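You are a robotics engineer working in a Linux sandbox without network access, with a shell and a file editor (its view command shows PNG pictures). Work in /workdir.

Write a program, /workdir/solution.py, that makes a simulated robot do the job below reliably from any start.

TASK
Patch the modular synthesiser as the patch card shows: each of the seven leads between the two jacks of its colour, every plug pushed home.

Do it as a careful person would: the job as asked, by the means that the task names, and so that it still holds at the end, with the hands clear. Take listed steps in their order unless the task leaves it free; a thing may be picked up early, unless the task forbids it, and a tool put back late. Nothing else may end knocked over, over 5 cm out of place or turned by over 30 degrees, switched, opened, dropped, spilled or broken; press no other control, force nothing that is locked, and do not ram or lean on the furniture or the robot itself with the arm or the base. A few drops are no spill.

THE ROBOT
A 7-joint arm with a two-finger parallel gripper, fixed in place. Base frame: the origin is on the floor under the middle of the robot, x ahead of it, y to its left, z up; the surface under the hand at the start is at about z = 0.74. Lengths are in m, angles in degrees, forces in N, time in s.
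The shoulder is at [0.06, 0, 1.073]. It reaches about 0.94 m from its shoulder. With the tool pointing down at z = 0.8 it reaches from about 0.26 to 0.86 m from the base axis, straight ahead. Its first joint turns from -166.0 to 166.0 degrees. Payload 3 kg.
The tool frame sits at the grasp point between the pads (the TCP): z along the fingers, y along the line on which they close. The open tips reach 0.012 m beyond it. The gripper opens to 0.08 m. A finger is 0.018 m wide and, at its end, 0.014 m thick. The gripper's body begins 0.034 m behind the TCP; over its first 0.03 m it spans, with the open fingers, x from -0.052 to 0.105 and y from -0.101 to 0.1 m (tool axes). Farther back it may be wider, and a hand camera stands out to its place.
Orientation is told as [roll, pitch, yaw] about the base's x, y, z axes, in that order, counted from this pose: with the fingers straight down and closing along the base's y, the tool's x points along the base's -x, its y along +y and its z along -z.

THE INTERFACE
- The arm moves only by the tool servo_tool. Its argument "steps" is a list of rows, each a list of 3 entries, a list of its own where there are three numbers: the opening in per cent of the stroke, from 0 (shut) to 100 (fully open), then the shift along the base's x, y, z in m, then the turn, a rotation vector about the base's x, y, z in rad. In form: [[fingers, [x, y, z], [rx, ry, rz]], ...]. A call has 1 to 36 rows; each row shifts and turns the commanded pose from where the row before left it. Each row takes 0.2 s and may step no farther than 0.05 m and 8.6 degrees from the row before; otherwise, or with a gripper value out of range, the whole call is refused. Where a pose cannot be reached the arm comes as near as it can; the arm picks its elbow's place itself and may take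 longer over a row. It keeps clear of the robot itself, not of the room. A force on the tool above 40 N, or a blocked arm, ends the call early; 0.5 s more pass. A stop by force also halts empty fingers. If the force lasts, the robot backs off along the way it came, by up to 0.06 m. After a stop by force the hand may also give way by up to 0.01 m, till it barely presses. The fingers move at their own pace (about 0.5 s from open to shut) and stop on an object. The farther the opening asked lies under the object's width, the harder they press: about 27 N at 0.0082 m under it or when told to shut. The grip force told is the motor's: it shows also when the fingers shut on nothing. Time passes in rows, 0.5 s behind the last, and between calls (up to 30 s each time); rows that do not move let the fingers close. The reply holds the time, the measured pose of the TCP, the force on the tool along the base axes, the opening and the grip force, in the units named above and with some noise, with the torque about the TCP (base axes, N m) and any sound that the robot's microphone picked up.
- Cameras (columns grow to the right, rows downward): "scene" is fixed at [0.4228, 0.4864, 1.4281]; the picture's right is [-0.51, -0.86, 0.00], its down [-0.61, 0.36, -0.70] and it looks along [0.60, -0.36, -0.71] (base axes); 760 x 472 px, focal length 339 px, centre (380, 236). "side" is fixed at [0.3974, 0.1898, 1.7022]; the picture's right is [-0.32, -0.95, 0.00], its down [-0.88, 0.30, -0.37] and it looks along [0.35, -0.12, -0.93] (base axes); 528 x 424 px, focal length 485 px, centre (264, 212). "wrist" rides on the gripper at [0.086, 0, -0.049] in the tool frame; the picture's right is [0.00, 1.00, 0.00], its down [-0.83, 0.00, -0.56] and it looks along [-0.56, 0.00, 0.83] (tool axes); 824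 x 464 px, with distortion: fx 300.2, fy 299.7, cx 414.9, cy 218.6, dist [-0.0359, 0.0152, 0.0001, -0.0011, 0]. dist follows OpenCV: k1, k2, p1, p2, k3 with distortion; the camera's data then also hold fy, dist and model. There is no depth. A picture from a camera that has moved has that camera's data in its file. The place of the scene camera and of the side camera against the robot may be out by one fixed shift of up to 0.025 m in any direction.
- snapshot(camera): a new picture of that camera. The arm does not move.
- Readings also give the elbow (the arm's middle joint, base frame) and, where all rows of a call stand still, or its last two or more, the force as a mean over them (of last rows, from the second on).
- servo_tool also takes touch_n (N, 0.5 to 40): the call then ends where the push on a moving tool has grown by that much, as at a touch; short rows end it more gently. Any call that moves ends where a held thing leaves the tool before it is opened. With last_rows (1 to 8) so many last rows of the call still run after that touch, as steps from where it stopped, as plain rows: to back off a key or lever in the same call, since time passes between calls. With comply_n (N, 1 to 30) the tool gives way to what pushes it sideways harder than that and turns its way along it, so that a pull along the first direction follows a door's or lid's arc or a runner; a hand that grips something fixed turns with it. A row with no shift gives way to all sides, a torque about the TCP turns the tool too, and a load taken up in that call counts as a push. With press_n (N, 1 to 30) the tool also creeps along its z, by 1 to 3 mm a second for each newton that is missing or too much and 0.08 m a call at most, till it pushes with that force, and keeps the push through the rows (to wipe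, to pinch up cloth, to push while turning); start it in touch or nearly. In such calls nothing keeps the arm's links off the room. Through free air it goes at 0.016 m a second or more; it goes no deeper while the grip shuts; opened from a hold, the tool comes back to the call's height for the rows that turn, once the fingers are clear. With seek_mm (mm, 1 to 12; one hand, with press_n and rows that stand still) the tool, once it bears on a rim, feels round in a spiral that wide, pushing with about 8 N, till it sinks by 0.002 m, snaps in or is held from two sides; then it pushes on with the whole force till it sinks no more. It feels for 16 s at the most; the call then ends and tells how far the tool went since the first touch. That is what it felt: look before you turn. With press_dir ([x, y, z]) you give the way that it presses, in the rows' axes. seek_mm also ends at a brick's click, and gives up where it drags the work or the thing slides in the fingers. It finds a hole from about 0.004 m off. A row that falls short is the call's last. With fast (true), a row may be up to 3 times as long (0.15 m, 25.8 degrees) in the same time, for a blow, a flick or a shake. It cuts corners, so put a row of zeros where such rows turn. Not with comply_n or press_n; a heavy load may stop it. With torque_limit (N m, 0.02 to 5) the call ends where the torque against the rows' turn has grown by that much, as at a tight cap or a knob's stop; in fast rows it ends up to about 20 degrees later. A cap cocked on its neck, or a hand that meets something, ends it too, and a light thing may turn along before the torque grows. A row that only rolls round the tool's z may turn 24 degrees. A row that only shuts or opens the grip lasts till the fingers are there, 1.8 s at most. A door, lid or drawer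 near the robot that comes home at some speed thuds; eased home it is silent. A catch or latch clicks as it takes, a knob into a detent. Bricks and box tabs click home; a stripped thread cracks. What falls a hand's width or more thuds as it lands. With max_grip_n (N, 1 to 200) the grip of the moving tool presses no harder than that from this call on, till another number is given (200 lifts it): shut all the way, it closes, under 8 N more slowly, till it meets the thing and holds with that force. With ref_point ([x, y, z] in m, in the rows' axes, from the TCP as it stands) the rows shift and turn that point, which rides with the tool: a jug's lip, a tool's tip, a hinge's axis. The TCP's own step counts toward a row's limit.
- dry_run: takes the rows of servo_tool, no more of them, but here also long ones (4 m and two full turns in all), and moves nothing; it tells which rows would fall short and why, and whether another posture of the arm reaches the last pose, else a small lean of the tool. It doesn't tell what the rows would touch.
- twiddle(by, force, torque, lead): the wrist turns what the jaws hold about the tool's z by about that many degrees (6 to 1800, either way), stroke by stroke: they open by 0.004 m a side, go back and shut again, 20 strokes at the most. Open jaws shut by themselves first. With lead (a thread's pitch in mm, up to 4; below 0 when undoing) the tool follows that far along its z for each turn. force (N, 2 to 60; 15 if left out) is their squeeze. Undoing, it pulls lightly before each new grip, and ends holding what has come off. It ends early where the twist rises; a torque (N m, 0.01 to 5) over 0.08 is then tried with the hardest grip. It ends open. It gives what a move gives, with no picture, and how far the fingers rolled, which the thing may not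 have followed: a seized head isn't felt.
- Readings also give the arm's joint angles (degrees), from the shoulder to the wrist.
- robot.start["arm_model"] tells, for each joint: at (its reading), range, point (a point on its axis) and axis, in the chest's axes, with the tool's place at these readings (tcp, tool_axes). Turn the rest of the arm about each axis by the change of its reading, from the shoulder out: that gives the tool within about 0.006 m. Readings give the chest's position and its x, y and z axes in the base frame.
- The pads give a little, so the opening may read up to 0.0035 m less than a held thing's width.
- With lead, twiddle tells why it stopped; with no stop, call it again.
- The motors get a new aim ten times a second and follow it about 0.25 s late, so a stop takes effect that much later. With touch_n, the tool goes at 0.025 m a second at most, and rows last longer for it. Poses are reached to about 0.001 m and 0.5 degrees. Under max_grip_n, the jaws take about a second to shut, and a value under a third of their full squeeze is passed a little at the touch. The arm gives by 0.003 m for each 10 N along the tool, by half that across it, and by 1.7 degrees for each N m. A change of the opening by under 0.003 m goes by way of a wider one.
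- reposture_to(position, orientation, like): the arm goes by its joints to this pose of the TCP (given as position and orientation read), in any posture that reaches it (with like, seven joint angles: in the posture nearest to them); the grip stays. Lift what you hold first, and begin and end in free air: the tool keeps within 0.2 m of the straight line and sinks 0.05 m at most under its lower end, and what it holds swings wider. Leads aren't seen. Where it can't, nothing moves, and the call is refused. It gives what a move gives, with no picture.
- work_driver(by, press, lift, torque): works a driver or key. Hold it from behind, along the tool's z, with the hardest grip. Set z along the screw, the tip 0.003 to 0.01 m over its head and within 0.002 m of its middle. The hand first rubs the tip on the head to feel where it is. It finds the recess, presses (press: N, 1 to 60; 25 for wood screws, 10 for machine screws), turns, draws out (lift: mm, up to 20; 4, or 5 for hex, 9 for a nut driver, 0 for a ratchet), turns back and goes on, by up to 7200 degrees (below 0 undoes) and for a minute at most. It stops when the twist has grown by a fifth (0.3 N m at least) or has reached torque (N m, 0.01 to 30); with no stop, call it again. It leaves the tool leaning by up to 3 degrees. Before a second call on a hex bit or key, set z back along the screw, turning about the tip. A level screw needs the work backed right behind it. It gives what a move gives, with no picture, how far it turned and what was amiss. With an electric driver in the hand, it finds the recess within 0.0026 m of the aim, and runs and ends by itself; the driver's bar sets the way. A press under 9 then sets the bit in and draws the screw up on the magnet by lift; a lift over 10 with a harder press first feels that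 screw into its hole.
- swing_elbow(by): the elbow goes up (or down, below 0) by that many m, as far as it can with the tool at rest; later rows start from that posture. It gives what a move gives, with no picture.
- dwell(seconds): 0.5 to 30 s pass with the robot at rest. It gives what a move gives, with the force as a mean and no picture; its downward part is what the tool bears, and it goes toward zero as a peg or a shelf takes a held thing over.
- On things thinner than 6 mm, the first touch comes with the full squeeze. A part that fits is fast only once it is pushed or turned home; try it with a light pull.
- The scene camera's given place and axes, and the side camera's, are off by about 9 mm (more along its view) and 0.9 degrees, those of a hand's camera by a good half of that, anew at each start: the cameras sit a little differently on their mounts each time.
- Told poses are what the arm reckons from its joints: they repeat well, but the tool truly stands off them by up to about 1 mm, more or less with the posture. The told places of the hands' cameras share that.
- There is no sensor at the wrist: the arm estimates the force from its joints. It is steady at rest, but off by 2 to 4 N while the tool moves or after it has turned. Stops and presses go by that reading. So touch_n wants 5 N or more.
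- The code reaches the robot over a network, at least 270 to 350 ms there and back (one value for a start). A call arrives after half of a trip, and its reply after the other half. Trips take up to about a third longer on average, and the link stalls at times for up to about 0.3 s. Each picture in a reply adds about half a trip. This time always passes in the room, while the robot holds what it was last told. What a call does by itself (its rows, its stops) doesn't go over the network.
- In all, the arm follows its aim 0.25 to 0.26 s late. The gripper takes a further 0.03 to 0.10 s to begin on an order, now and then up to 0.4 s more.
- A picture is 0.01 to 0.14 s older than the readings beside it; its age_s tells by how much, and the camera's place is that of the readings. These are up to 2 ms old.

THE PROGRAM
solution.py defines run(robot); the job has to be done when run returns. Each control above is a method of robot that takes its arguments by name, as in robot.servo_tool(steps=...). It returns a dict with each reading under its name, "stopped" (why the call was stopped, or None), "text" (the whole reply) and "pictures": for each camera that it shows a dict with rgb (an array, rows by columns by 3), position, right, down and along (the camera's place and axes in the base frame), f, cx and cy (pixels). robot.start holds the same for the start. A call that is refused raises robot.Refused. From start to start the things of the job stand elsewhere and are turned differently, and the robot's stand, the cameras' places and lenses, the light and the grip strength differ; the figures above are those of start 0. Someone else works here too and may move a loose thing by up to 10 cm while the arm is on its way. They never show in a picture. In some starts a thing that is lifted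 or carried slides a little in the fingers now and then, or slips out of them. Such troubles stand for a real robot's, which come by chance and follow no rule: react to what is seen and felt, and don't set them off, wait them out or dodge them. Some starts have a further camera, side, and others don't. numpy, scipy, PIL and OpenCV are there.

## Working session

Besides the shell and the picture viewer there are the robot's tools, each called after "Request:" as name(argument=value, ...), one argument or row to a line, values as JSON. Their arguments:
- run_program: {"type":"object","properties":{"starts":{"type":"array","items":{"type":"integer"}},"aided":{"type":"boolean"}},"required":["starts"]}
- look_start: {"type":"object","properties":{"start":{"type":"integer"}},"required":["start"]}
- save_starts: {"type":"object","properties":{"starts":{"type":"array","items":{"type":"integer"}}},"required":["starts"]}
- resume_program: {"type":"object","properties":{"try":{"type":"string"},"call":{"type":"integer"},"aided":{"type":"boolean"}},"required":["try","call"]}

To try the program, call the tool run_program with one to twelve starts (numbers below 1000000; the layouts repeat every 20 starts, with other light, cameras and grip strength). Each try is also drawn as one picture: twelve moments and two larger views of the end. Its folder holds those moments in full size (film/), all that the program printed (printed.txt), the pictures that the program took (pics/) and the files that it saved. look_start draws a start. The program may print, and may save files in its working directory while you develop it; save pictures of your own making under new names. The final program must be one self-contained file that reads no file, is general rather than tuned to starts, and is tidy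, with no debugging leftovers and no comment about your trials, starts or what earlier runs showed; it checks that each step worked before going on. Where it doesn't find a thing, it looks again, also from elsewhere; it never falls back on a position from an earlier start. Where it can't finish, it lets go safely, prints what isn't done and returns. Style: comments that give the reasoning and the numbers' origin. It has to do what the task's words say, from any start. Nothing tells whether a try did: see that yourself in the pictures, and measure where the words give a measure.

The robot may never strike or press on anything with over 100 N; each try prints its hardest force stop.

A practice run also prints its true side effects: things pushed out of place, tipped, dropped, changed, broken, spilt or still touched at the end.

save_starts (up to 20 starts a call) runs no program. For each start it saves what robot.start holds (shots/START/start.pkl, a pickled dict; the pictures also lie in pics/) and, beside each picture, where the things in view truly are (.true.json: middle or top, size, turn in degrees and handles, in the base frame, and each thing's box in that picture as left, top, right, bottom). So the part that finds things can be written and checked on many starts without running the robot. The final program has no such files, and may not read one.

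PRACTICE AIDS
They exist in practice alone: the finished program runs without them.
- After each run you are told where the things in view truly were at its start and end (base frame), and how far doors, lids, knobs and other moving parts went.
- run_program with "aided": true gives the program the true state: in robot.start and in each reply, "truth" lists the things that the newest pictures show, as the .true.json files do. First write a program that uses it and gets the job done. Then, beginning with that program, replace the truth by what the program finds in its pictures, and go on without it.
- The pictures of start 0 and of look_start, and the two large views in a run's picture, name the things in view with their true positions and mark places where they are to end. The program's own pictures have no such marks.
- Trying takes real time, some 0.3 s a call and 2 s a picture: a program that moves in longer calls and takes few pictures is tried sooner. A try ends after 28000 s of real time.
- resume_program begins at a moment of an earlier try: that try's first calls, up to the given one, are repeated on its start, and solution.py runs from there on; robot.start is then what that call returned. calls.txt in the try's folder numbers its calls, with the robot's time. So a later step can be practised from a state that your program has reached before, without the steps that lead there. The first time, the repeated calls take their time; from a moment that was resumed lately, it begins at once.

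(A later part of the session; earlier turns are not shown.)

```bash
cd /workdir; sed -n 1,360p dev/src/70_job.py
```

```text
# ---------------------------------------------------------------- the job

TRAVEL_Z = TABLE_Z + 0.24       # the hand clears the plugged leads' arches
HANG_Z = TABLE_Z + 0.50         # a hanging lead clears the synthesiser

# Camera places in the panel's frame (mm), with the hand's yaw from the panel's and its lean.
CARD_STATIONS = [(0, -300, 330, 0, -27), (-60, -220, 300, -10, -30), (60, -220, 300, 10, -30)]
CLOSE_STATIONS = [(-100, -120, 170, -45, 5), (0, -120, 170, 0, 10), (100, -120, 170, 45, 5), (0, -170, 100, 0, -20)]
TABLE_STATIONS = [(260, -80, 310, -30, 10), (200, -230, 330, -20, 20), (0, -250, 300, 0, 30),
                  (-200, -230, 330, 20, 20), (-260, -80, 310, 30, 10)]
CHECK_STATIONS = [(-130, -230, 170, -10, -10), (0, -230, 170, 0, -10), (130, -230, 170, 10, -10)]
HOME_STATION = (0, -250, 280, 0, 20)

# Where the pin is tried, in mm aside of and beyond the jack's reckoned place.  The mouth guides it in
# from about 1.5 mm off.  The pads centre the plug from the sides, so the doubt is greatest straight ahead.
POKES = [(0, 0), (0, -2.2), (0, 2.2), (1.9, -1.1), (-1.9, -1.1), (1.9, 1.1), (-1.9, 1.1), (0, -4.4), (0, 4.4),
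         (0, -6.6), (0, 6.6)]

ROUNDS, STEPS = 3, 12           # a lead needs two steps when all goes well
FETCHES = 5                     # goes at a second plug, before the first is pulled out again


class Job:
    def __init__(self, robot):
        self.arm = Arm(robot)
        self.start_pictures = robot.start['pictures']
        self.panel = self.table = self.grey = self.patch = None
        self.seated = {}                        # jack: the colour that is in it
        self.failed_grips = []
        self.lanes_tried = []
        self.proud = set()                      # jacks whose plugs would not go home
        self.carried = None                     # the colour in the fingers, and the grip it was taken with
        self.held = None
        self.trouble = 'none'                   # the last mishap
        self.disturbed = False                  # whether one may have changed the patch since it was last inspected
        self.crossed = {}                       # the leads that touched the last one taken, and where they lay
        self.fetches = dict.fromkeys(COLOURS, 0)                  # how often the hand has gone for its second plug
        self.searches = dict.fromkeys(COLOURS, 0)                 # how often it has been sought in vain

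    # ------------------------------------------------------------ looking

    def station(self, u, v, height, yaw, lean):
        pose = Pose.placing(WRIST_CAMERA, self.panel.world(np.array([u, v, height]) * MM), self.panel.yaw + yaw, lean)
        return within_reach(pose)

    def look_from(self, station):
        self.arm.move(self.station(*station))
        return self.arm.look()

    def map_table(self):
        self.table.renew(self.arm.look(), self.arm.tool, self.seated)

    def panel_guesses(self):
        """The likeliest places of the synthesiser: in the first pictures, then in a look around from high up."""
        spotted = [spot_panel(View(picture)) for picture in self.start_pictures.values()]
        yield from sorted(spotted, key=lambda found: -found[0])
        for azimuth in (0, -40, 40):
            self.arm.settle(Pose(raised(0.5 * heading(azimuth), TABLE_Z + 0.4), azimuth, 0))
            yield spot_panel(self.arm.look())

    def find_synthesiser(self):
        """Places the panel to a fraction of a millimetre, and the camera on its mount with it."""
        for score, self.panel in self.panel_guesses():
            if score < 0.5 or not self.arm.reaches(self.station(*CARD_STATIONS[0])):
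                continue
            overview = self.look_from(CARD_STATIONS[0])
            score, self.panel = spot_panel(overview)
            print('overview', score)  #D
            if score < 0.5:
                continue
            views = [self.look_from(station) for station in CLOSE_STATIONS]
            self.panel, mount, counts = calibrate(views + [overview], self.panel)
            print('panel', self.panel.origin, self.panel.yaw, counts)  #D
            if min(counts) > len(LANDMARKS) / 3:
                self.arm.mount = mount
                self.grey = measure_grey([view.mounted(mount) for view in views], self.panel)
                return
        raise Mishap('the synthesiser was not found')

    def find_card(self):
        for station in CARD_STATIONS:
            view = self.look_from(station)
            score, card = spot_card(view, self.panel)
            self.patch = read_card(view, card, self.grey)
            print('card', score, self.patch)  #D
            if self.patch:
                return card
        raise Mishap('the patch card could not be read')

    def tour_table(self, stations):
        self.go_home()
        for station in stations:
            self.arm.move(self.station(*station))
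            self.map_table()

    def survey(self):
        self.arm.opening = APPROACH_OPENING
        self.find_synthesiser()
        self.table = Table(self.panel, self.find_card(), self.grey)
        self.tour_table(TABLE_STATIONS)
        self.table.find_edges()
        print('table', self.table.top.origin, self.table.top.yaw, self.table.half_size)  #D

    def look_from_home(self):
        """Maps the table in front of the synthesiser, once no lead hangs on the hand."""
        arm = self.arm
        for _ in range(3):
            self.go_home()
            view = arm.look()
            if not is_draped(view, arm.tool, self.grey):
                break
            print('MISHAP draped')  #D
            # It rests on the ledge above a pad, and slides off when that finger is uppermost.
            low = Pose(raised(arm.pose.position, TABLE_Z + 0.12), self.panel.yaw, 0)
            arm.opening = STROKE
            arm.move(low, *[Pose(low.position, low.yaw, 0, roll) for roll in (60, -60)], low)
            arm.opening = APPROACH_OPENING
        else:
            raise Mishap('a lead hangs on the hand')
        self.table.renew(view, arm.tool, self.seated)

    def go_home(self):
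        """Up and in front of the synthesiser."""
        arm, home = self.arm, self.station(*HOME_STATION)
        pose = arm.pose
        if pose.position[2] < TRAVEL_Z:
            arm.move(within_reach(pose.at_height(TRAVEL_Z)) if pose.lean > -40 else
                     Pose(raised((pose.position + home.position) / 2, TRAVEL_Z), pose.yaw, -35))
        arm.settle(home)

    # ------------------------------------------------------------ taking hold

    def best_grip(self, colour, planned=None, loyalty=0.0):
        def cost(grip):
            return (grip.cost + sum(2.0 for failed in self.failed_grips if grip.is_like(failed, 20 * MM))
                    - (loyalty if planned and grip.is_like(planned, 12 * MM) else 0.0))

        grips = possible_grips(self.table, colour, self.seated)
        if min(map(cost, grips), default=np.inf) > 7 and not self.plugged(colour):
            grips += cable_grips(self.table, colour, self.seated)
        for grip in sorted(grips, key=cost)[:12]:
            if self.arm.reaches(*self.way_to(grip), grip.pose):
                return grip
            self.failed_grips += [grip] * 3
        return None

    def way_to(self, grip):
        """To the hover over a grip: by way of a height at which the hand can turn above everything."""
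        pose = self.arm.pose
        if norm(pose.position - grip.hover.position) < 0.02 and norm(pose.angles - grip.hover.angles) < 25:
            return [grip.hover]
        way = [pose.at_height(max(pose.position[2], TABLE_Z + 0.19)), grip.hover.at_height(TABLE_Z + 0.19)]
        return [within_reach(above) for above in way] + [grip.hover]

    def close_in(self, colour):
        """Hovers over the best grip and returns it as seen from there, or None if there is none.

        A close look places a lead better, and shows whether it has been moved meanwhile.
        """
        grip = self.best_grip(colour)
        for looks in range(1, 6):
            if grip is None:
                return None
            print('grip', colour, 'ready' if grip.ready else 'barrel' if grip.shape is PLUG else 'cable', (self.panel.local(grip.piece.origin) / MM).round(), (grip.pose.angles - (self.panel.yaw, 0, 0)).round(), round(grip.cost, 1))  #D
            self.arm.move(*self.way_to(grip))
            self.map_table()
            planned, grip = grip, self.best_grip(colour, grip, loyalty=looks)
            if grip and grip.is_like(planned, 12 * MM):
                return grip
            if grip and looks > 1 and norm(grip.piece.origin - planned.piece.origin) < 4 * MM:
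                self.arm.move(*self.way_to(grip))
                return grip
            if looks > 1 or grip is None or norm(grip.piece.origin - planned.piece.origin) > 20 * MM:
                self.failed_grips.append(planned)       # what is not on the table shows elsewhere from each side
        raise Mishap('no steady grip')

    def take(self, colour, grip):
        arm = self.arm
        self.failed_grips.append(grip)
        arm.opening = grip.opening
        arm.move(grip.above, grip.pose.shifted(14 * MM * UP), step=0.02)
        arm.feel(14, *[grip.pose.shifted(short * MM * UP) for short in (4, 3, 2, 1, 0)], step=4.5 * MM)
        leeway = 4.5 * MM if grip.shape is PLUG and not grip.ready else 2.5 * MM
        if arm.tool.origin[2] > grip.pose.position[2] + leeway:
            raise Mishap('the fingers came down on something')
        arm.fingers(0.0)
        self.carried = colour, grip
        # The barrel's front lay on the table; the cable may have held its tail up by 15 degrees or so.
        front = arm.tool.local(raised(grip.pose.position - GRIP_BEHIND_FRONT * heading(grip.pose.yaw), LYING_Z))
        self.held = Held(front @ PLUG_AXIS, front @ PLUG_BELOW, grip.pose.lean - PLUG_LEAN + 6)
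        arm.move(arm.pose.shifted(0.02 * UP), step=0.01)
        if not (arm.holds_barrel if grip.ready else 1 * MM < arm.width < 10.5 * MM):
            raise Mishap('the fingers did not get the lead alone')
        if grip.ready and not (self.measure_held(colour, 15, just_taken=True) and self.held.stands_out):
            raise Mishap('no plug stands out between the pads')
        self.failed_grips.pop()
        self.crossed = {other: self.table.lead(other) for other in self.table.crossing(colour)
                        if other not in self.seated.values()}
        print('crossing', set(self.crossed))  #D
        for moved in [colour, *self.crossed]:
            self.table.forget(moved)

    def measure_held(self, colour, tilt_spread, just_taken=False):
        """Renews what is known of the plug between the pads, and tells whether it was seen."""
        if not self.arm.holds_barrel:
            raise Mishap('no barrel sits between the pads')
        view, tool, held = self.arm.look(), self.arm.tool, self.held
        edge = find_barrel_end(view, tool, colour, self.grey, held.below)
        if edge is None:
            print('held', colour, 'unseen')  #D
            return False
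        if just_taken:                          # its front is still level with where it lay; its tail can't be lower
            level = self.arm.pose.lean - PLUG_LEAN
            self.held = fit_held(view, tool, edge, held, 0.0, level, 0.5 * MM, tilt_spread, level - 2)
        else:                                   # it may have slid along its axis, or pivoted between the pads
            self.held = fit_held(view, tool, edge, held, norm(held.front - held.pivot), held.tilt, 0.1 * MM, tilt_spread)
        print('held', colour, round(self.held.edge / MM, 1), round(self.held.below / MM, 1), round(self.held.tilt, 1), 'from', round(held.edge / MM, 1), round(held.below / MM, 1), round(held.tilt, 1))  #D
        return True

    # ------------------------------------------------------------ moving a lead

    def crowding(self, start, end, width, cover=None):
        """Area (square mm) of all leads, or of this cover, in a lane on the table."""
        lane = Frame.facing(start, bearing(end - start))
        spots = lane.world(Grid((-width / 2, width / 2), (0, norm(end - start)), 2 * MM).points())
        return 4 * self.table.sample(self.table.covered * self.table.on_top if cover is None else cover, spots).sum()

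    def awkwardness(self, colour, plug):
        """The cost of taking a plug from where it is to be laid, given that it may miss that place a little."""
        return (min(hindrance(Grip.on_plug(plug), self.table, colour, self.seated), 20)
                + self.crowding(plug.world([0, -0.04, 0]), plug.world([0, 0.04, 0]), 0.09) / 150
                + 100 * max(0, self.table.overhang(plug.origin) + 0.06))

    def landing(self, colour, jack):
        """Where the free plug of a lead in this jack is best laid: far enough out for the leaning
        hand to clear the case, and near enough for the cable to stay slack."""
        anchor = raised(self.panel.world(jack_point(jack)), LYING_Z)
        plugs = [(abs(angle) / 25 + abs(distance - 0.22) * 40,
                  Frame.facing(anchor - distance * heading(self.panel.yaw + angle), self.panel.yaw + angle))
                 for angle in range(-42, 43, 7) for distance in (0.18, 0.2, 0.22, 0.235)]
        return min(plugs, key=lambda entry: entry[0] + self.awkwardness(colour, entry[1]))[1]

    def lane(self, jack):
        """Where the free plug is landed before its mate goes into this jack.

        The cable's arch then drags it in, to between 0.1 and 0.19 m from the jack and a little to the left.
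        """
        anchor = raised(self.panel.world(jack_point(jack)), LYING_Z)

        def place(angle, distance):
            return anchor - distance * heading(self.panel.yaw + angle)

        def cost(angle):
            # Where a lane has left the free plug out of reach, its neighbours would do so too.
            tried = sum(max(0, 3 - abs(angle - other) / 14) for at, other in self.lanes_tried if at == jack)
            return (abs(angle + 7) / 25 + tried
                    + self.crowding(place(angle - 8, 0.09), place(angle - 8, 0.19), 0.1) / 200
                    + self.crowding(place(angle, 0.19), place(angle, 0.27), 0.05) / 600
                    + 100 * max(0, self.table.overhang(place(angle, 0.22)) + 0.06))

        angle = min(range(-35, 36, 14), key=cost)
        self.lanes_tried.append((jack, angle))
        return Frame.facing(place(angle, 0.22), self.panel.yaw + angle)

    def hang(self, over):
        """Lifts the held lead till it hangs free, and takes it over a pose."""
        arm = self.arm
        if self.over_panel():
            self.leave_panel(arm.pose.position)
        pose = arm.pose
        inward = np.clip(norm(pose.position[:2]), 0.42, 0.62) / norm(pose.position[:2])
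        lifted = raised(pose.position * (2 + inward) / 3, max(pose.position[2], TABLE_Z + 0.15))
        arm.move(Pose(lifted, *pose.angles), Pose(raised(pose.position * inward, HANG_Z), pose.yaw, 10.0))
        arm.settle(over.at_height(HANG_Z))

    def leave_panel(self, over):
        """Lifts a held plug off the panel to above a point, with the hand turned aside for the wrist to unfold."""
        arm, above = self.arm, Pose(raised(over, PANEL_Z + 0.2), self.panel.yaw + 50, -10)
        arm.move(arm.pose.shifted(0.04 * UP), above, step=0.03)
        arm.settle(above)

    def release_pose(self, grip, plug):
        """Where the hand lets go, for the plug to drop the last few mm onto that place."""
        if grip.ready:
            return Grip.on_plug(plug, np.clip(PLUG_LEAN + self.held.tilt, 20, PLUG_LEAN)).pose.shifted(4 * MM * UP)
        poses = [Pose.placing(np.array([0, 0, 10 * MM]), plug.origin, plug.yaw + grip.turned, lean)
                 .at_height(touch_height(lean) + 3 * MM + 0.4 * MM * abs(lean - grip.pose.lean))
                 for lean in (-15, 0, 15, 30) if abs(lean - grip.pose.lean) <= 30]
        return min(poses, key=lambda pose: 30 * strain(pose) + abs(pose.lean - grip.pose.lean) / 3)

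    def put_down(self, pose):
        self.arm.move(pose.shifted(15 * MM * UP), step=0.02)
        self.arm.feel(10, pose, step=4 * MM)
        self.arm.fingers(APPROACH_OPENING)
        self.carried = None
        self.arm.move(self.arm.pose.backed(0.05))

    def lay_out(self, colour, grip):
        """Trails the held lead across the free table in front of the synthesiser and lets go."""
        def cost(plug):
            tail, release = plug.world([0, 0.27, 0]), self.release_pose(grip, plug)
            return (self.awkwardness(colour, plug) + self.crowding(plug.origin, tail, 0.07) / 400
                    + sum(self.crowding(plug.origin, tail, 0.1, cover) for cover in half_done) / 50
                    + 100 * max(0, self.table.overhang(tail) + 0.07) + 100 * max(0, self.panel.local(tail)[1] + 0.14)
                    + 100 * max(0, 0.36 - norm(tail[:2])) + 3 * strain(release))

        half_done = [self.table.cover(other) for other in self.missing() if self.plugged(other)]
        plug = min((Frame.facing(self.table.frame.world([side * u, v, 0]), self.panel.yaw + side * angle)
                    for side in (-1, 1) for u in (0.06, 0.12, 0.18, 0.27) for v in np.arange(-0.30, -0.16, 0.033)
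                    for angle in (75, 90, 105, 120)), key=cost)
        print('lay', (self.panel.local(plug.origin) / MM).round(), round(plug.yaw - self.panel.yaw), round(cost(plug), 1))  #D
        release = self.release_pose(grip, plug)
        start = Pose(plug.world(grip.hanging * np.array([0, 0.27, HANG_LENGTH]) + 0.015 * UP), release.yaw, 0)
        self.hang(start)
        self.arm.move(start, release.shifted(0.04 * UP), step=0.03)
        self.put_down(release)

    def draw_out(self, colour, grip, jack):
        """Lays the held end of a lead that is in this jack on the table, well away from the case.

        The cable has mostly looped round its neighbours and would pull at them, so the way
        leads over the jack, high enough to lift the cable clear.
        """
        arm, plug = self.arm, self.landing(colour, jack)
        anchor = self.panel.world(jack_point(jack))
        release = self.release_pose(grip, plug)
        print('draw', (self.panel.local(plug.origin) / MM).round(), (release.angles - (self.panel.yaw, 0, 0)).round())  #D

        def above(share, height):
            place = anchor + share * (release.position - anchor)
            return Pose(raised(place, PANEL_Z + height), release.yaw, max(release.lean, 0) * share)

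        if self.over_panel():
            self.leave_panel((arm.pose.position + anchor) / 2)
            top = Pose(above(0.1, 0.295).position, self.panel.yaw + 40, 0)
        else:                                   # from 0.09 m up, the hand's body turns above the seated plugs
            arm.move(arm.pose.at_height(TABLE_Z + 0.09), above(0.5, 0.2), step=0.03)
            top = above(0.35, 0.295)
        if arm.feel(7, top, step=5 * MM):       # a seated plug comes out at 8 N
            print('taut', arm.pose.position[2] - PANEL_Z)  #D
        share = (arm.pose.position[2] - PANEL_Z) / 0.295
        arm.move(above(0.75, 0.23 * share), above(1.0, 0.12), step=0.02)
        self.put_down(release)

    def set_down(self):
        """Lays the lead in the fingers where it is easy to take again."""
        colour, grip = self.carried
        if self.plugged(colour):
            self.draw_out(colour, grip, self.plugged(colour))
        else:
            self.lay_out(colour, grip)

    def rider(self, jack):
        """A lead that was wound into the one in this jack and has come along with it, or None."""
        foot = self.panel.world(jack_point(jack) - (0, 0.08, 0))
        for other, before in self.crossed.items():
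            now = self.table.lead(other)
            if ((norm(self.table.points[now][:, :2] - foot[:2]) < 0.09).any()
```

```bash
cd /workdir; sed -n 361,720p dev/src/70_job.py
```

```text
                    and (cv2.dilate(before.astype(np.uint8), np.ones((31, 31)))[now]).mean() < 0.5):
                return other
        return None

    def pull_off(self, rider, jack):
        """Draws a lead off the one in this jack.  Both are 0.35 m long, so 0.55 m from the jack they have parted."""
        arm, grip = self.arm, self.find_grip(rider)
        if grip is None:
            del self.crossed[rider]
            return
        self.take(rider, grip)
        u, pose = jack_point(jack)[0], arm.pose
        aside = -1 if u > 0 else 1
        arm.move(pose.at_height(TABLE_Z + 0.09),
                 Pose(self.panel.world([u + aside * 0.05, -0.28, 0.12]), pose.yaw, 10),
                 Pose(self.panel.world([u + aside * 0.27, -0.28, HANG_Z - PANEL_Z]), self.panel.yaw, 10), step=0.02)
        arm.move(self.station(*HOME_STATION).at_height(HANG_Z))
        self.map_table()
        self.table.forget(rider)
        self.lay_out(rider, grip)

    # ------------------------------------------------------------ plugging

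    def over_panel(self):
        """Whether the hand is at work on the panel: only there does it lean back."""
        return self.arm.pose.lean < -20

    def plug_yaw(self, jack):
        row, column = jack
        return self.panel.yaw + (12 if (row, column + 1) in self.seated else 22)

    def over(self, point, height, yaw):
        """The pose that has the held pin's tip over a point of the panel, as upright as the hand's lean allows."""
        lean = np.clip(self.held.tilt - PLUG_LEAN, -PLUG_LEAN - 1, -25)
        return Pose.placing(self.held.tip, self.panel.world(point + height * UP), yaw, lean)

    def carry_first(self, colour, jack):
        """Lands the hanging plug well in front of the jack and draws the cable out straight from there."""
        arm, plug = self.arm, self.lane(jack)
        print('lane', (self.panel.local(plug.origin) / MM).round(), round(plug.yaw - self.panel.yaw))  #D
        swung = self.panel.yaw + 55             # the wrist folds over more easily with the hand turned aside
        start = plug.world([0, -0.035, 0]) - HANG_OFFSET * heading(swung)
        end = self.over(jack_point(jack), 40 * MM, swung - 15)

        def on_the_way(share, height, lean):
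            return Pose(raised(start + share * (end.position - start), TABLE_Z + height), swung, lean)

        self.hang(on_the_way(0, 0, 15))
        arm.move(on_the_way(0, HANG_LENGTH, 12), on_the_way(0.17, 0.295, 5), on_the_way(0.45, 0.235, -15),
                 on_the_way(0.75, 0.17, -36), step=0.03)
        self.come_down(jack, end, self.over(jack_point(jack), 28 * MM, self.plug_yaw(jack)))

    def carry_second(self, first, jack):
        """Takes the free plug to its jack from behind, so that the slack comes to lie beyond the knobs."""
        arm = self.arm
        anchor, target = jack_point(first), jack_point(jack)
        u = (anchor[0] + target[0]) / 2
        swung = self.panel.yaw + 50
        arm.move(arm.pose.shifted(0.06 * UP), Pose(self.panel.world([anchor[0], -0.17, 0.15]), swung, 5),
                 self.over(np.array([u, -0.07, 0]), 0.17, swung), step=0.03)
        self.come_down(jack, self.over(np.array([u, 0.075, 0]), 0.145, swung),
                       self.over(np.array([u, 0.085, 0]), 0.085, swung),
                       self.over(target, 0.07, swung - 10), self.over(target, 0.04, self.plug_yaw(jack)))

    def come_down(self, jack, *way):
        """Follows the way to above the jack, beginning with the hand turned aside.

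        The hand leans far enough only with the wrist folded over.  It folds as the hand
        turns back, provided that the elbow is up and has not followed the hand aside.
        """
        arm, joints = self.arm, self.arm.reading['joint angles']
        if joints[4] < 60 or abs(joints[2]) > 70:
            if not arm.reposture(arm.pose, [bearing(arm.pose.position - SHOULDER), 5, 0, 148, 85, 25, -120]):
                arm.raise_elbow()
            print('fold', np.round(joints), np.round(arm.reading['joint angles']))  #D
        arm.move(*way, step=0.03)
        if not arm.reaches(self.over(jack_point(jack), -20 * MM, self.plug_yaw(jack))):
            raise Mishap('the hand cannot lean far enough over the jack')

    def insert(self, colour, jack):
        """Feels for the jack with the pin, and pushes the plug home."""
        arm, yaw, point = self.arm, self.plug_yaw(jack), jack_point(jack)
        self.measure_held(colour, 3)
        arm.snapped = False
        for aside, ahead in POKES:
            if not self.held.stands_out:
                raise Mishap('the plug has slid between the pads')
            offset = Frame.facing((0, 0, 0), yaw).world([aside * MM, ahead * MM, 0])
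            mouth = self.over(point, 0.0, yaw).shifted(offset)
            axis = mouth.frame.axes @ self.held.axis
            arm.move(mouth.shifted(-10 * MM * axis), step=0.015)
            arm.move(mouth.shifted(-4 * MM * axis), step=0.003)
            unloaded = arm.load
            arm.feel(11, mouth.shifted(7.5 * MM * axis[2] ** 4 * axis))
            depth = mouth.position[2] - arm.tool.origin[2]
            print('poke', aside, ahead, round(depth / MM, 1), round(arm.load - unloaded), round(np.degrees(np.arccos(min(1, -axis[2])))))  #D
            if depth > 2.5 * MM and self.push_home(colour, jack, offset / 2, unloaded):
                break
            arm.move(arm.pose.at_height(mouth.position[2] + 12 * MM), step=0.005)
            self.measure_held(colour, 4)
        else:
            raise Mishap('the plug did not go into its jack')
        self.seated[jack] = colour
        self.leave_plug()

    def leave_plug(self):
        """Opens the fingers just enough to pass between the neighbours, and backs out."""
        arm = self.arm
        arm.fingers(14 * MM)
        self.carried = None
        arm.move(arm.pose.backed(0.03), arm.pose.backed(0.05).shifted(0.04 * UP), step=0.015)
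        arm.opening = APPROACH_OPENING

    def push_home(self, colour, jack, offset, unloaded):
        """Pushes a plug whose pin has entered the jack, and tells whether it snapped in.

        That takes 9 N, but it jams when 4 degrees askew.  With its pin in the jack it pivots easily
        between the pads, so it stands upright when they are straight above the jack.
        """
        arm, mouth = self.arm, self.panel.world(jack_point(jack))
        entered = arm.pose
        upright = Pose.placing(self.held.pivot, mouth + offset, *entered.angles).at_height(entered.position[2])
        if norm(upright.position - entered.position) > 2.5 * MM:
            arm.ease(unloaded + 3)
            arm.feel(15, upright)
        self.held = self.held.straightened(entered.lean + PLUG_LEAN)
        for sway in (0, 2, -2, 4, -4):
            arm.press(13, upright.shifted(sway * MM * heading(entered.yaw)))
            gap = arm.tool.world(self.held.front)[2] - PANEL_Z
            print('push', sway, 'snap' * arm.snapped or '-', round(gap / MM, 1), round(arm.load - unloaded), round((arm.tool.origin - upright.position) @ heading(entered.yaw) / MM, 1))  #D
            if arm.snapped or gap < -3 * MM or arm.tool.origin[2] < PANEL_Z + 15.5 * MM:    # fingertips on the panel
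                break
        arm.ease(unloaded)
        if not arm.snapped and gap < -3 * MM:
            raise Mishap('the plug has given way between the pads')
        if (not arm.snapped or abs(sway) > 2) and self.measure_held(colour, 3):     # it jams, or did till the last
            gap = arm.tool.world(self.held.front)[2] - PANEL_Z
            if gap < 6 * MM:                    # it is so far in that it stands by itself, and upright
                arm.fingers(14 * MM)
                self.grip_standing(jack, gap)
                arm.press(13, arm.pose)
                print('push', 'regrip', 'snap' * arm.snapped or '-', round(gap / MM, 1))  #D
                arm.ease(unloaded)
        return arm.snapped

    def grip_standing(self, jack, gap):
        """Shuts the fingers on a plug that stands in a jack, this far short of home."""
        self.held = Held(GRIP_BEHIND_FRONT, 8 * MM, 0.0)
        self.arm.move(self.over(jack_point(jack), gap - PIN_LENGTH, self.arm.pose.yaw), step=0.01)
        self.arm.fingers(0.0)
        if not self.arm.holds_barrel:
            raise Mishap('the fingers did not get the standing plug')

    def approach_standing(self, jack):
        """Brings the open fingers to just before a plug that stands in a jack."""
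        self.go_home()
        self.held = Held(GRIP_BEHIND_FRONT, 8 * MM, 0.0)
        point, yaw = jack_point(jack), self.plug_yaw(jack)
        self.arm.move(self.over(point - (0, 0.06, 0), 0.13, self.panel.yaw + 55))
        self.come_down(jack, self.over(point, 0.02, yaw + 15).backed(0.07), self.over(point, -5 * MM, yaw).backed(0.03))

    def unplug(self, colour, jack):
        self.approach_standing(jack)
        self.grip_standing(jack, 0.0)
        self.arm.move(self.arm.pose.shifted(0.03 * UP), step=0.003)
        self.arm.popped = False
        self.measure_held(colour, 5)
        del self.seated[jack]
        self.carried = colour, Grip.on_plug(self.panel)
        self.table.forget(colour)

    def push_standing(self, jack, gap):
        self.approach_standing(jack)
        self.grip_standing(jack, gap)
        unloaded = self.arm.load
        self.arm.press(13, self.arm.pose)
        self.arm.ease(unloaded)
        self.leave_plug()

    def inspect(self):
        """Looks at every jack of the patch, notes what is in it, and pushes home what stands proud."""
        self.arm.popped = self.disturbed = False
        for pushes_left in (2, 1, 0):
            self.go_home()
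            views = [self.look_from(station) for station in CHECK_STATIONS]
            gaps = {(jack, colour): standing_gap(views, self.panel.world(jack_point(jack)), colour, self.grey)
                    for colour, jacks in self.patch.items() for jack in jacks}
            print('check', *['-' if gap is None else round(gap / MM, 1) for gap in gaps.values()])  #D
            # Seated plugs read up to 1.5 mm.  One that wasn't heard to snap in gets a push all the same.
            loose = {jack: gap for (jack, _), gap in gaps.items()
                     if gap is not None and (gap > 2.5 * MM or jack not in self.seated)}
            self.seated = {jack: colour for (jack, colour), gap in gaps.items() if gap is not None}
            self.proud = set(loose)
            if not (loose and pushes_left):
                return
            for jack, gap in loose.items():
                self.push_standing(jack, max(gap, 0.0))

    # ------------------------------------------------------------ the whole

    def plugged(self, colour):
        """The jack of a half-patched lead, or None."""
        return next((jack for jack in self.patch[colour] if jack in self.seated), None)

    def missing(self):
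        """The leads that are not yet in both their jacks, in the order of their back jacks from the left."""
        colours = [colour for colour, jacks in self.patch.items() if not all(jack in self.seated for jack in jacks)]
        return sorted(colours, key=lambda colour: self.patch[colour][0][1])

    def find_grip(self, colour):
        """Looks at the lead afresh, and all over the table if no grip shows there."""
        seen = self.table.points[self.table.cover(colour) > 0.5]
        if len(seen) and not self.plugged(colour):
            middle = np.median(seen, axis=0)
            if norm(self.panel.local(middle)[:2] - (0, -0.22)) > 0.16:
                self.tour_table([min(TABLE_STATIONS, key=lambda at: norm((self.station(*at).position - middle)[:2]))])
        grip = self.close_in(colour)
        if grip is None:
            print('look', colour)  #D
            self.tour_table(TABLE_STATIONS)
            grip = self.close_in(colour)
        return grip

    def start_lead(self, colour, first):
        grip = self.find_grip(colour)
        if grip is None:
            self.searches[colour] += 1
            raise Mishap(f'the {colour} lead is not in sight, or not within reach')
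        self.take(colour, grip)
        if not grip.ready:
            self.lay_out(colour, grip)
        else:
            self.carry_first(colour, first)
            self.insert(colour, first)

    def finish_lead(self, colour, first, second):
        self.fetches[colour] += 1
        rider = self.rider(first)
        if rider:
            print('rider', rider)  #D
            self.pull_off(rider, first)
            return
        grip = self.find_grip(colour)
        if grip is None:
            self.fetches[colour] = FETCHES
            return
        self.take(colour, grip)
        if not grip.ready:
            self.draw_out(colour, grip, first)
        else:
            self.carry_second(first, second)
            self.insert(colour, second)

    def advance(self, colour):
        """Does the next thing that the lead needs."""
        first, second = sorted(self.patch[colour], key=lambda jack: ROW_V[jack[0]])
        self.look_from_home()
        if not self.plugged(colour):
            self.fetches[colour] = 0
            self.start_lead(colour, first)
        elif first in self.seated and self.fetches[colour] < FETCHES:
            self.finish_lead(colour, first, second)
        else:                                   # the free end is out of the hand's reach: begin again
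            self.unplug(colour, self.plugged(colour))
            self.fetches[colour] = 0
            self.carry_first(colour, first)
            self.insert(colour, first)

    def recover(self):
        """After a mishap: lays down whatever is in the fingers, and frees the arm."""
        arm = self.arm
        for _ in range(3):
            try:
                if self.carried and arm.width > 1 * MM and arm.pose.position[2] > TABLE_Z + 0.045:
                    self.set_down()
                elif self.over_panel():
                    self.leave_plug()
                else:
                    arm.fingers(APPROACH_OPENING)
                self.carried = None
                self.go_home()
                return
            except Mishap as mishap:
                print('MISHAP in recover', mishap)  #D
                arm.unwind(TRAVEL_Z)
        arm.fingers(APPROACH_OPENING)
        self.carried = None

    def attempt(self, step, *arguments):
        """Runs a step and tells whether it went as planned."""
        try:
            step(*arguments)
            return True
        except Mishap as mishap:
            print('MISHAP', *arguments, mishap)  #D
            self.trouble = str(mishap)
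            self.disturbed |= self.over_panel()
            self.recover()
            return False

    def patch_leads(self):
        """Works through the missing leads, each till it is in or has had its share of steps."""
        steps_left = dict.fromkeys(self.patch, STEPS)
        while any(steps_left[colour] for colour in self.missing()):
            colour = next(colour for colour in self.missing() if steps_left[colour])
            print('=====', colour, len(self.seated))  #D
            self.attempt(self.advance, colour)
            # A lead that shows no grip may be under others, and will be free when those are in.
            steps_left[colour] = max(0, steps_left[colour] - 1) if self.searches[colour] < 2 else 0
            if self.arm.popped or self.disturbed:
                print('MISHAP pop' * self.arm.popped)  #D
                self.attempt(self.inspect)
        self.searches = dict.fromkeys(COLOURS, 0)

    def run(self):
        for _ in range(2):
            try:
                self.survey()
                break
            except Mishap as mishap:
                print('MISHAP survey', mishap)  #D
                self.trouble = str(mishap)
                self.arm.unwind(TRAVEL_Z)
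        else:
            print(f'Not done: no lead is patched, because {self.trouble}.')
            return
        for _ in range(ROUNDS):
            self.patch_leads()
            checked = self.attempt(self.inspect)
            if checked and not self.missing():
                break
        self.attempt(self.go_home)
        self.report(checked)

    def report(self, checked):
        faults = [f'the {colour} lead is not in both its jacks' for colour in self.missing()]
        faults += [f'a {self.seated[jack]} plug is not fully home' for jack in self.proud if jack in self.seated]
        faults += ['the last look at the plugs failed'] * (not checked)
        print('seated', len(self.seated), self.proud)  #D
        if faults:
            print(f"Not done: {'; '.join(faults)}. The last trouble: {self.trouble}.")
        else:
            print('All seven leads are patched as the card shows, and every plug is home.')


def run(robot):
    Job(robot).run()
```

```bash
cd /workdir; cat dev/lib.py; cat dev/mp.py; cat dev/ev.sh; cat dev/stat.py; python3 dev/mp.py 2 1 - 026_start31:524,530 026_start37:149 026_start34:83
```

```text
import glob,pickle,json,sys,time
for _f in sorted(glob.glob('/workdir/dev/src/*.py')): exec(compile(open(_f).read(),_f,'exec'))
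def start(k): return pickle.load(open(f'/workdir/shots/{k}/start.pkl','rb'))
def save(name,im,scale=1):
    im=np.clip(im,0,255).astype('u1')
    if im.ndim==3: im=im[...,::-1]
    if scale!=1: im=cv2.resize(im,None,fx=scale,fy=scale,interpolation=cv2.INTER_AREA if scale<1 else cv2.INTER_CUBIC)
    cv2.imwrite('/workdir/pics/'+name+'.png',im)
def tile(ims,cols):
    ims=[np.dstack([i]*3) if i.ndim==2 else i for i in ims]
    H=max(i.shape[0] for i in ims)+3;W=max(i.shape[1] for i in ims)+3
    ims=[cv2.copyMakeBorder(i.astype('f4'),0,H-i.shape[0],0,W-i.shape[1],0) for i in ims]
    while len(ims)%cols: ims.append(np.zeros_like(ims[0]))
    return np.vstack([np.hstack(ims[r:r+cols]) for r in range(0,len(ims),cols)])
def label(im,t):
    im=np.ascontiguousarray(np.clip(im,0,255).astype('u1')); cv2.putText(im,str(t),(4,16),0,.55,(255,0,255),2); return im
np.set_printoptions(precision=4,suppress=True,linewidth=200)
def shots(run):
    return [pickle.load(open(f,'rb')) for f in sorted(glob.glob(f'/workdir/runs/{run}/s[0-9]*_wrist.pkl'),key=lambda f:int(f.split('/s')[-1].split('_')[0]))]
def shot(run,n,cam='wrist'): return pickle.load(open(f'/workdir/runs/{run}/s{n:03d}_{cam}.pkl','rb'))
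def toolof(r): return Frame(r['position'],Rotation.from_euler('xyz', r['orientation'], degrees=True).as_matrix()@FINGERS_DOWN)
def sheet(run,ns,cols=3,scale=0.75,crop=None,name='a'):
    ims=[]
    for n in ns:
        f=glob.glob(f'/workdir/runs/{run}/s{n:03d}_*.pkl')[0]; im=pickle.load(open(f,'rb'))['pic']['rgb']
        if crop: im=im[crop[0]:crop[1],crop[2]:crop[3]]
        ims.append(label(cv2.resize(im,None,fx=scale,fy=scale,interpolation=cv2.INTER_AREA if scale<1 else cv2.INTER_CUBIC),n))
    save(name,tile(ims,cols))
def snaps(run): return sorted(int(f.split('/s')[-1].split('_')[0]) for f in glob.glob(f'/workdir/runs/{run}/s[0-9]*_wrist.pkl'))
def state(run): return pickle.load(open(f'/workdir/runs/{run}/state.pkl','rb'))
def table_at(run,upto,since=0,plugged=()):
    st=state(run); T=Table(Frame(*st['panel']),Frame(*st['card']),st['grey']); ns=snaps(run)
    L=open(f'/workdir/runs/{run}/log.txt').read()
    first=int(re.findall(r'#(\d+) snap',L[:L.index('\ntable ')])[-5])
    skip={int(n) for n in re.findall(r'#(\d+) snap[^\n]*\nheld',L)}
    T._real=T._sort; T._sort=lambda:None
    for n in ns:
        if max(first,since)<=n<=upto and n not in skip:
            s=shot(run,n); T.renew(View(s['pic']).mounted(st['mount']),toolof(s['r']),plugged)
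    T._sort=T._real; T._sort()
    T.top=Frame(*st['top'][:2]); T.half_size=st['top'][2]; T.on_top=T.overhang(T.points)<-.02
    return T
import re
PAL=np.array([(255,0,0),(255,140,0),(240,230,0),(0,190,0),(0,60,255),(150,0,220),(255,130,200)],'f4')
def paint(T): return (PAL[T.number]*(T.covered*T.on_top)[...,None]+(40*(T.source>0)+30*T.on_top)[...,None]*(1-T.covered*T.on_top)[...,None])
def survey_end(run):
    L=open(f'/workdir/runs/{run}/log.txt').read(); return int(re.findall(r'#(\d+) snap',L[:L.index('\ntable ')])[-1])
def scene_crop(run,n,size=130,scale=2.3,cam='scene',down=0.12):
    s=shot(run,n,cam); v=View(s['pic']); c=v.project(np.array(s['r']['position'])-down*UP); im=cv2.copyMakeBorder(s['pic']['rgb'],400,400,400,400,0)
    x,y=np.clip(c,-200,900).astype(int)+400; im=im[y-size//2:y+size//2,x-size//2:x+size//2]
    return label(cv2.resize(im,None,fx=scale,fy=scale,interpolation=cv2.INTER_CUBIC),run[-2:].strip('t')+':%d'%n)
exec(open('/workdir/dev/lib.py').read())
# mp.py cols scale crop(r0,r1,c0,c1|-) run:n,n ... ; upright mosaics
cols,scale=int(sys.argv[1]),float(sys.argv[2]); crop=[int(x) for x in sys.argv[3].split(',')] if sys.argv[3]!='-' else [0,464,0,824]
ims=[]
for a in sys.argv[4:]:
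    run,ns=a.split(':')
    for n in ns.split(','):
        im=(shots(run)[-1] if n=='last' else shot(run,int(n)))['pic']['rgb'][crop[0]:crop[1],crop[2]:crop[3]][::-1,::-1]
        ims.append(label(cv2.resize(im,None,fx=scale,fy=scale,interpolation=cv2.INTER_AREA if scale<1 else cv2.INTER_CUBIC),run[-2:].strip('t')+':'+n))
save('a',tile(ims,cols))
#!/bin/bash
# ev.sh run [from-pattern] : events, with truth of the snapshot before 'grip' lines
awk '/snap wrist/{t=$0; sub(/ snap wrist/,"",t); sub(/^ +/,"",t); gsub(/, /," ",t)} /^(=====|grip|lay|lane|draw|taut|poke|push|MISHAP|seated|Trace|  File|[A-Za-z]*Error|check|look|rider|crossing|FAULT)/{ s=$0; gsub(/\. /," ",s); gsub(/\.\]/,"]",s); gsub(/ +/," ",s); if ($1=="grip"||$1=="MISHAP"||$1=="poke") {if (t!=last) s=s " | " t; last=t}; print s}' /workdir/runs/$1/log.txt | sed -n "/${2:-=====}/,\$p"
import sys,re,glob,numpy as np
FR=dict(red=0,orange=1,yellow=2,green=3,blue=4,purple=6,pink=9)
for d in sorted(glob.glob(f'/workdir/runs/{sys.argv[1]}_start*')):
    L=open(d+'/log.txt').read().split('\n'); out=[]; col=None; pend=None; truth=''
    for l in L:
        if l.startswith('====='):
            c=l.split()[1]
            if c!=col: out.append('\n  '+c[:3]+':')
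            col=c
        elif 'snap wrist' in l: truth=l
        elif l.startswith('lane'): pend='L%s>'%l.split()[-1]
        elif l.startswith('draw'): pend='D>'
        elif l.startswith('lay'): out.append('lay')
        elif l.startswith('taut'): out.append('T'+l[4:].replace(' ','')[:9])
        elif l.startswith('poke'): out.append('.' if int(l.split()[-1])<6 else '(%s)'%l.split()[-1])
        elif l.startswith('push'): out.append(('R' if 'regrip' in l else '')+('S' if 'snap' in l else 'j'))
        elif l.startswith('MISHAP'): out.append('!'+''.join(w[0] for w in l.split()[2:7])); pend=None
        elif l.startswith('grip') and pend:
            u=(FR[col]-5.5)*28; ps=[tuple(map(int,m)) for m in re.findall(r'\[(-?\d+), (-?\d+), (-?\d+)\] t(\d+)',truth)]
            ps=[p for p in ps if not (abs(p[0]-u)<4 and abs(p[1]+43)<4)]
            if not ps: g=re.findall(r'-?\d+',l); ps=[(int(g[0]),int(g[1]),0,-1)]
            p=ps[0]; out.append('%s(%d,%d t%d %s)'%(pend,p[0]-u,-43-p[1],p[3],l.split()[2][0]+re.findall(r'-?\d+',l.split(']')[1])[1])); pend=None
    print(d.split('/')[-1],' '.join(out).replace('. ','.'))
```

View /workdir/pics/a.png

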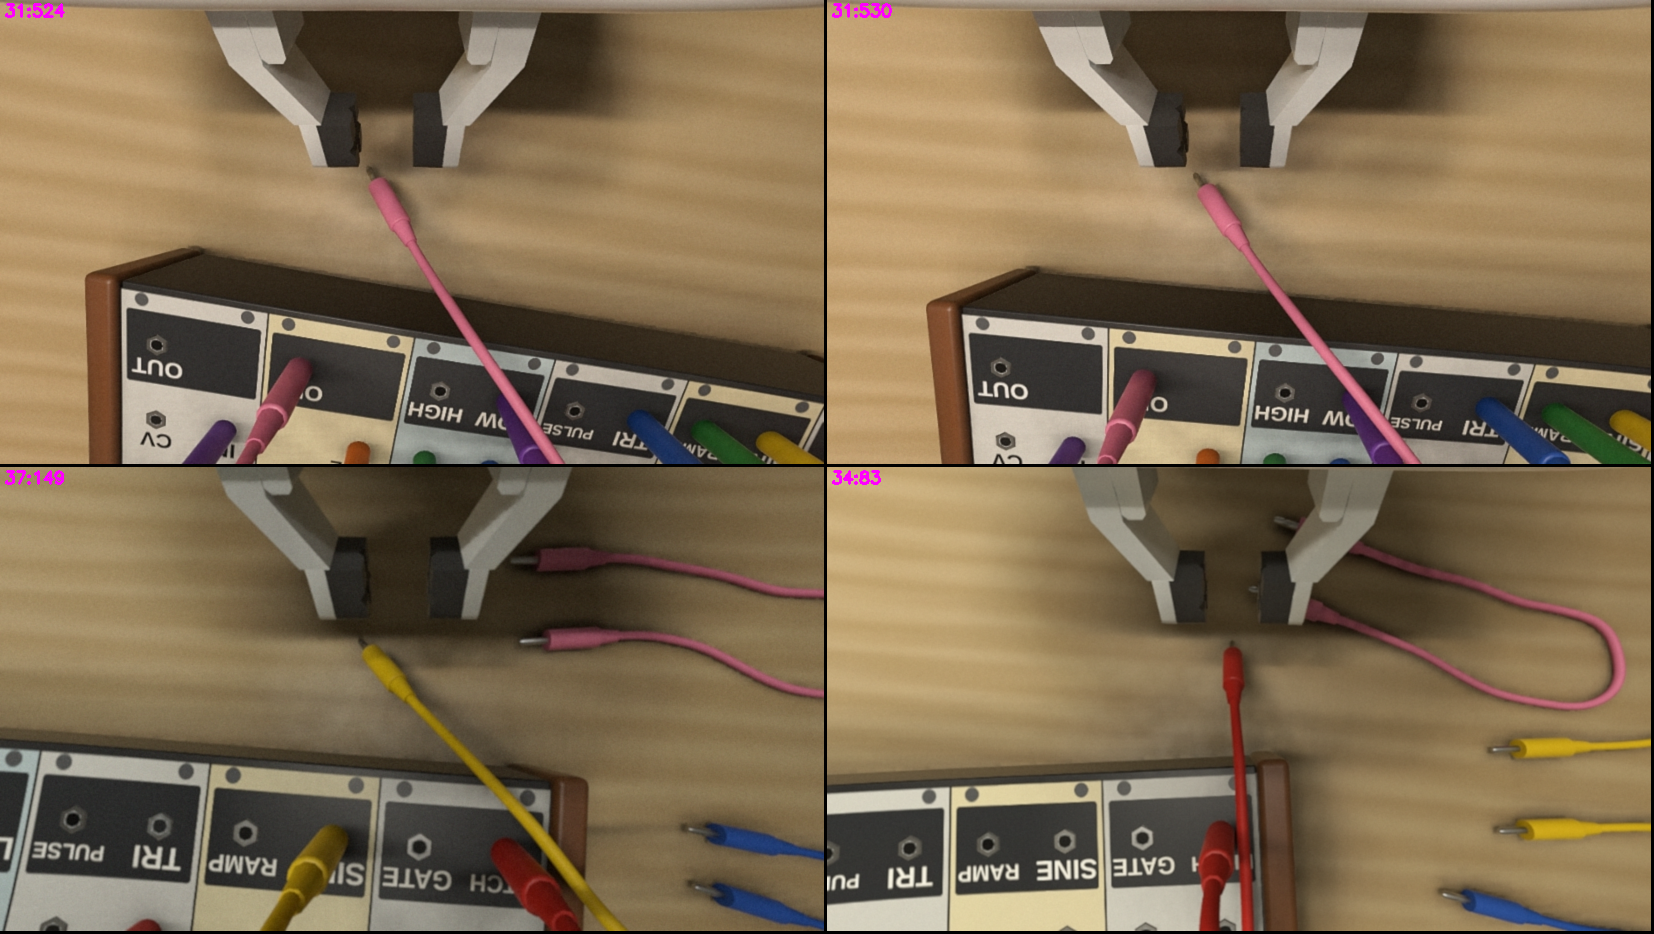

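```bash
cd /workdir; python3 dev/t34.py 026_start31 026_start37 026_start34 2>&1 | cut -c1-200
```

```text
1081
   53 red phantom kept [-226.  149.] 119 [array([-107, -157,  -45,   90])]
   53 red phantom kept [-237.  192.] 121 [array([-107, -157,  -45,   90])]
   56 red phantom kept [-226.  149.] 119 [array([-107, -157,  -45,   90])]
   56 red phantom kept [-237.  192.] 121 [array([-107, -157,  -45,   90])]
   71 red phantom kept [-226.  149.] 119 [array([-129, -234,  -44,   80])]
   71 red phantom kept [-237.  192.] 121 [array([-129, -234,  -44,   80])]
   74 red phantom kept [-226.  149.] 119 [array([-129, -234,  -44,   80])]
   74 red phantom kept [-237.  192.] 121 [array([-129, -234,  -44,   80])]
   191 blue phantom kept [-205.   41.] 107 [array([ -95, -159,  -39,   67])]
   194 blue phantom kept [-205.   41.] 107 [array([ -95, -159,  -39,   67])]
   209 blue phantom kept [-205.   41.] 107 [array([ -42, -257,  -45,   90])]
   212 blue phantom kept [-205.   41.] 107 [array([ -42, -257,  -45,   90])]
   275 green phantom kept [220. 114.] -85 [array([-135, -178,  -42,   76])]
   275 green phantom kept [217. 156.] -86 [array([-135, -178,  -42,   76])]
   278 green phantom kept [220. 114.] -85 [array([-135, -178,  -42,   76])]
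   278 green phantom kept [217. 156.] -86 [array([-135, -178,  -42,   76])]
   524 pink real lost [  73. -105.] 40 [array([  78, -111,  -34,   53])]
   530 pink real lost [  75. -107.] 41 [array([  78, -111,  -34,   53])]
   543 pink real lost [  75. -107.] 41 [array([  78, -111,  -34,   53])]
   564 pink real lost [  73. -105.] 40 [array([  78, -111,  -34,   53])]
026_start31 real 21 lost 4 phantoms 30 kept 16
   54 red phantom kept [-253.  137.] 112 [array([-127, -147,  -45,   90])]
   54 red phantom kept [-238.   98.] 112 [array([-127, -147,  -45,   90])]
   57 red phantom kept [-253.  137.] 112 [array([-127, -147,  -45,   90])]
   57 red phantom kept [-238.   98.] 112 [array([-127, -147,  -45,   90])]
   72 red phantom kept [-253.  137.] 112 [array([-163, -215,  -42,   75])]
   72 red phantom kept [-238.   98.] 112 [array([-163, -215,  -42,   75])]
   72 red phantom kept [-282.    9.] 144 [array([-163, -215,  -42,   75])]
   72 red phantom kept [-336.   18.] -57 [array([-163, -215,  -42,   75])]
   75 red phantom kept [-253.  137.] 112 [array([-164, -219,  -42,   75])]
   75 red phantom kept [-238.   98.] 112 [array([-164, -219,  -42,   75])]
   75 red phantom kept [-282.    9.] 144 [array([-164, -219,  -42,   75])]
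   75 red phantom kept [-336.   18.] -57 [array([-164, -219,  -42,   75])]
   146 yellow phantom kept [-115.  -96.] 40 [array([-105, -108,  -35,   54])]
   149 yellow real lost [-106. -110.] 46 [array([-105, -108,  -35,   56])]
   172 yellow real lost [-106. -107.] 40 [array([-105, -108,  -35,   56])]
   192 yellow real lost [-107. -107.] 42 [array([-106, -109,  -35,   56])]
   195 yellow real lost [-107. -107.] 42 [array([-106, -109,  -35,   56])]
   415 green phantom kept [244. 105.] -82 [array([-111, -230,  -45,   90])]
   418 green phantom kept [244. 105.] -82 [array([-111, -230,  -45,   90])]
026_start37 real 35 lost 4 phantoms 44 kept 15
   77 red phantom kept [-216.  165.] 81 [array([-161, -111,  -32,   46])]
   77 red phantom kept [-223.  123.] 81 [array([-161, -111,  -32,   46])]
   80 red phantom kept [-216.  165.] 81 [array([-161, -111,  -32,   46])]
   80 red phantom kept [-223.  123.] 81 [array([-161, -111,  -32,   46])]
   83 red phantom kept [-216.  165.] 81 [array([-161, -111,  -32,   46])]
   83 red phantom kept [-223.  123.] 81 [array([-161, -111,  -32,   46])]
   83 red real lost [-162. -111.] 0 [array([-161, -111,  -32,   46])]
   86 red phantom kept [-216.  165.] 81 [array([-161, -111,  -32,   46])]
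   86 red phantom kept [-223.  123.] 81 [array([-161, -111,  -32,   46])]
   86 red phantom kept [-161.  -97.] 0 [array([-161, -111,  -32,   46])]
   89 red phantom kept [-216.  165.] 81 [array([-161, -111,  -32,   46])]
   89 red phantom kept [-223.  123.] 81 [array([-161, -111,  -32,   46])]
   239 yellow phantom kept [-183.   96.] -28 [array([-187,  -84,  -42,   76])]
   428 green real lost [-150. -118.] 11 [array([-149, -127,  -36,   56])]
026_start34 real 20 lost 2 phantoms 17 kept 12
```

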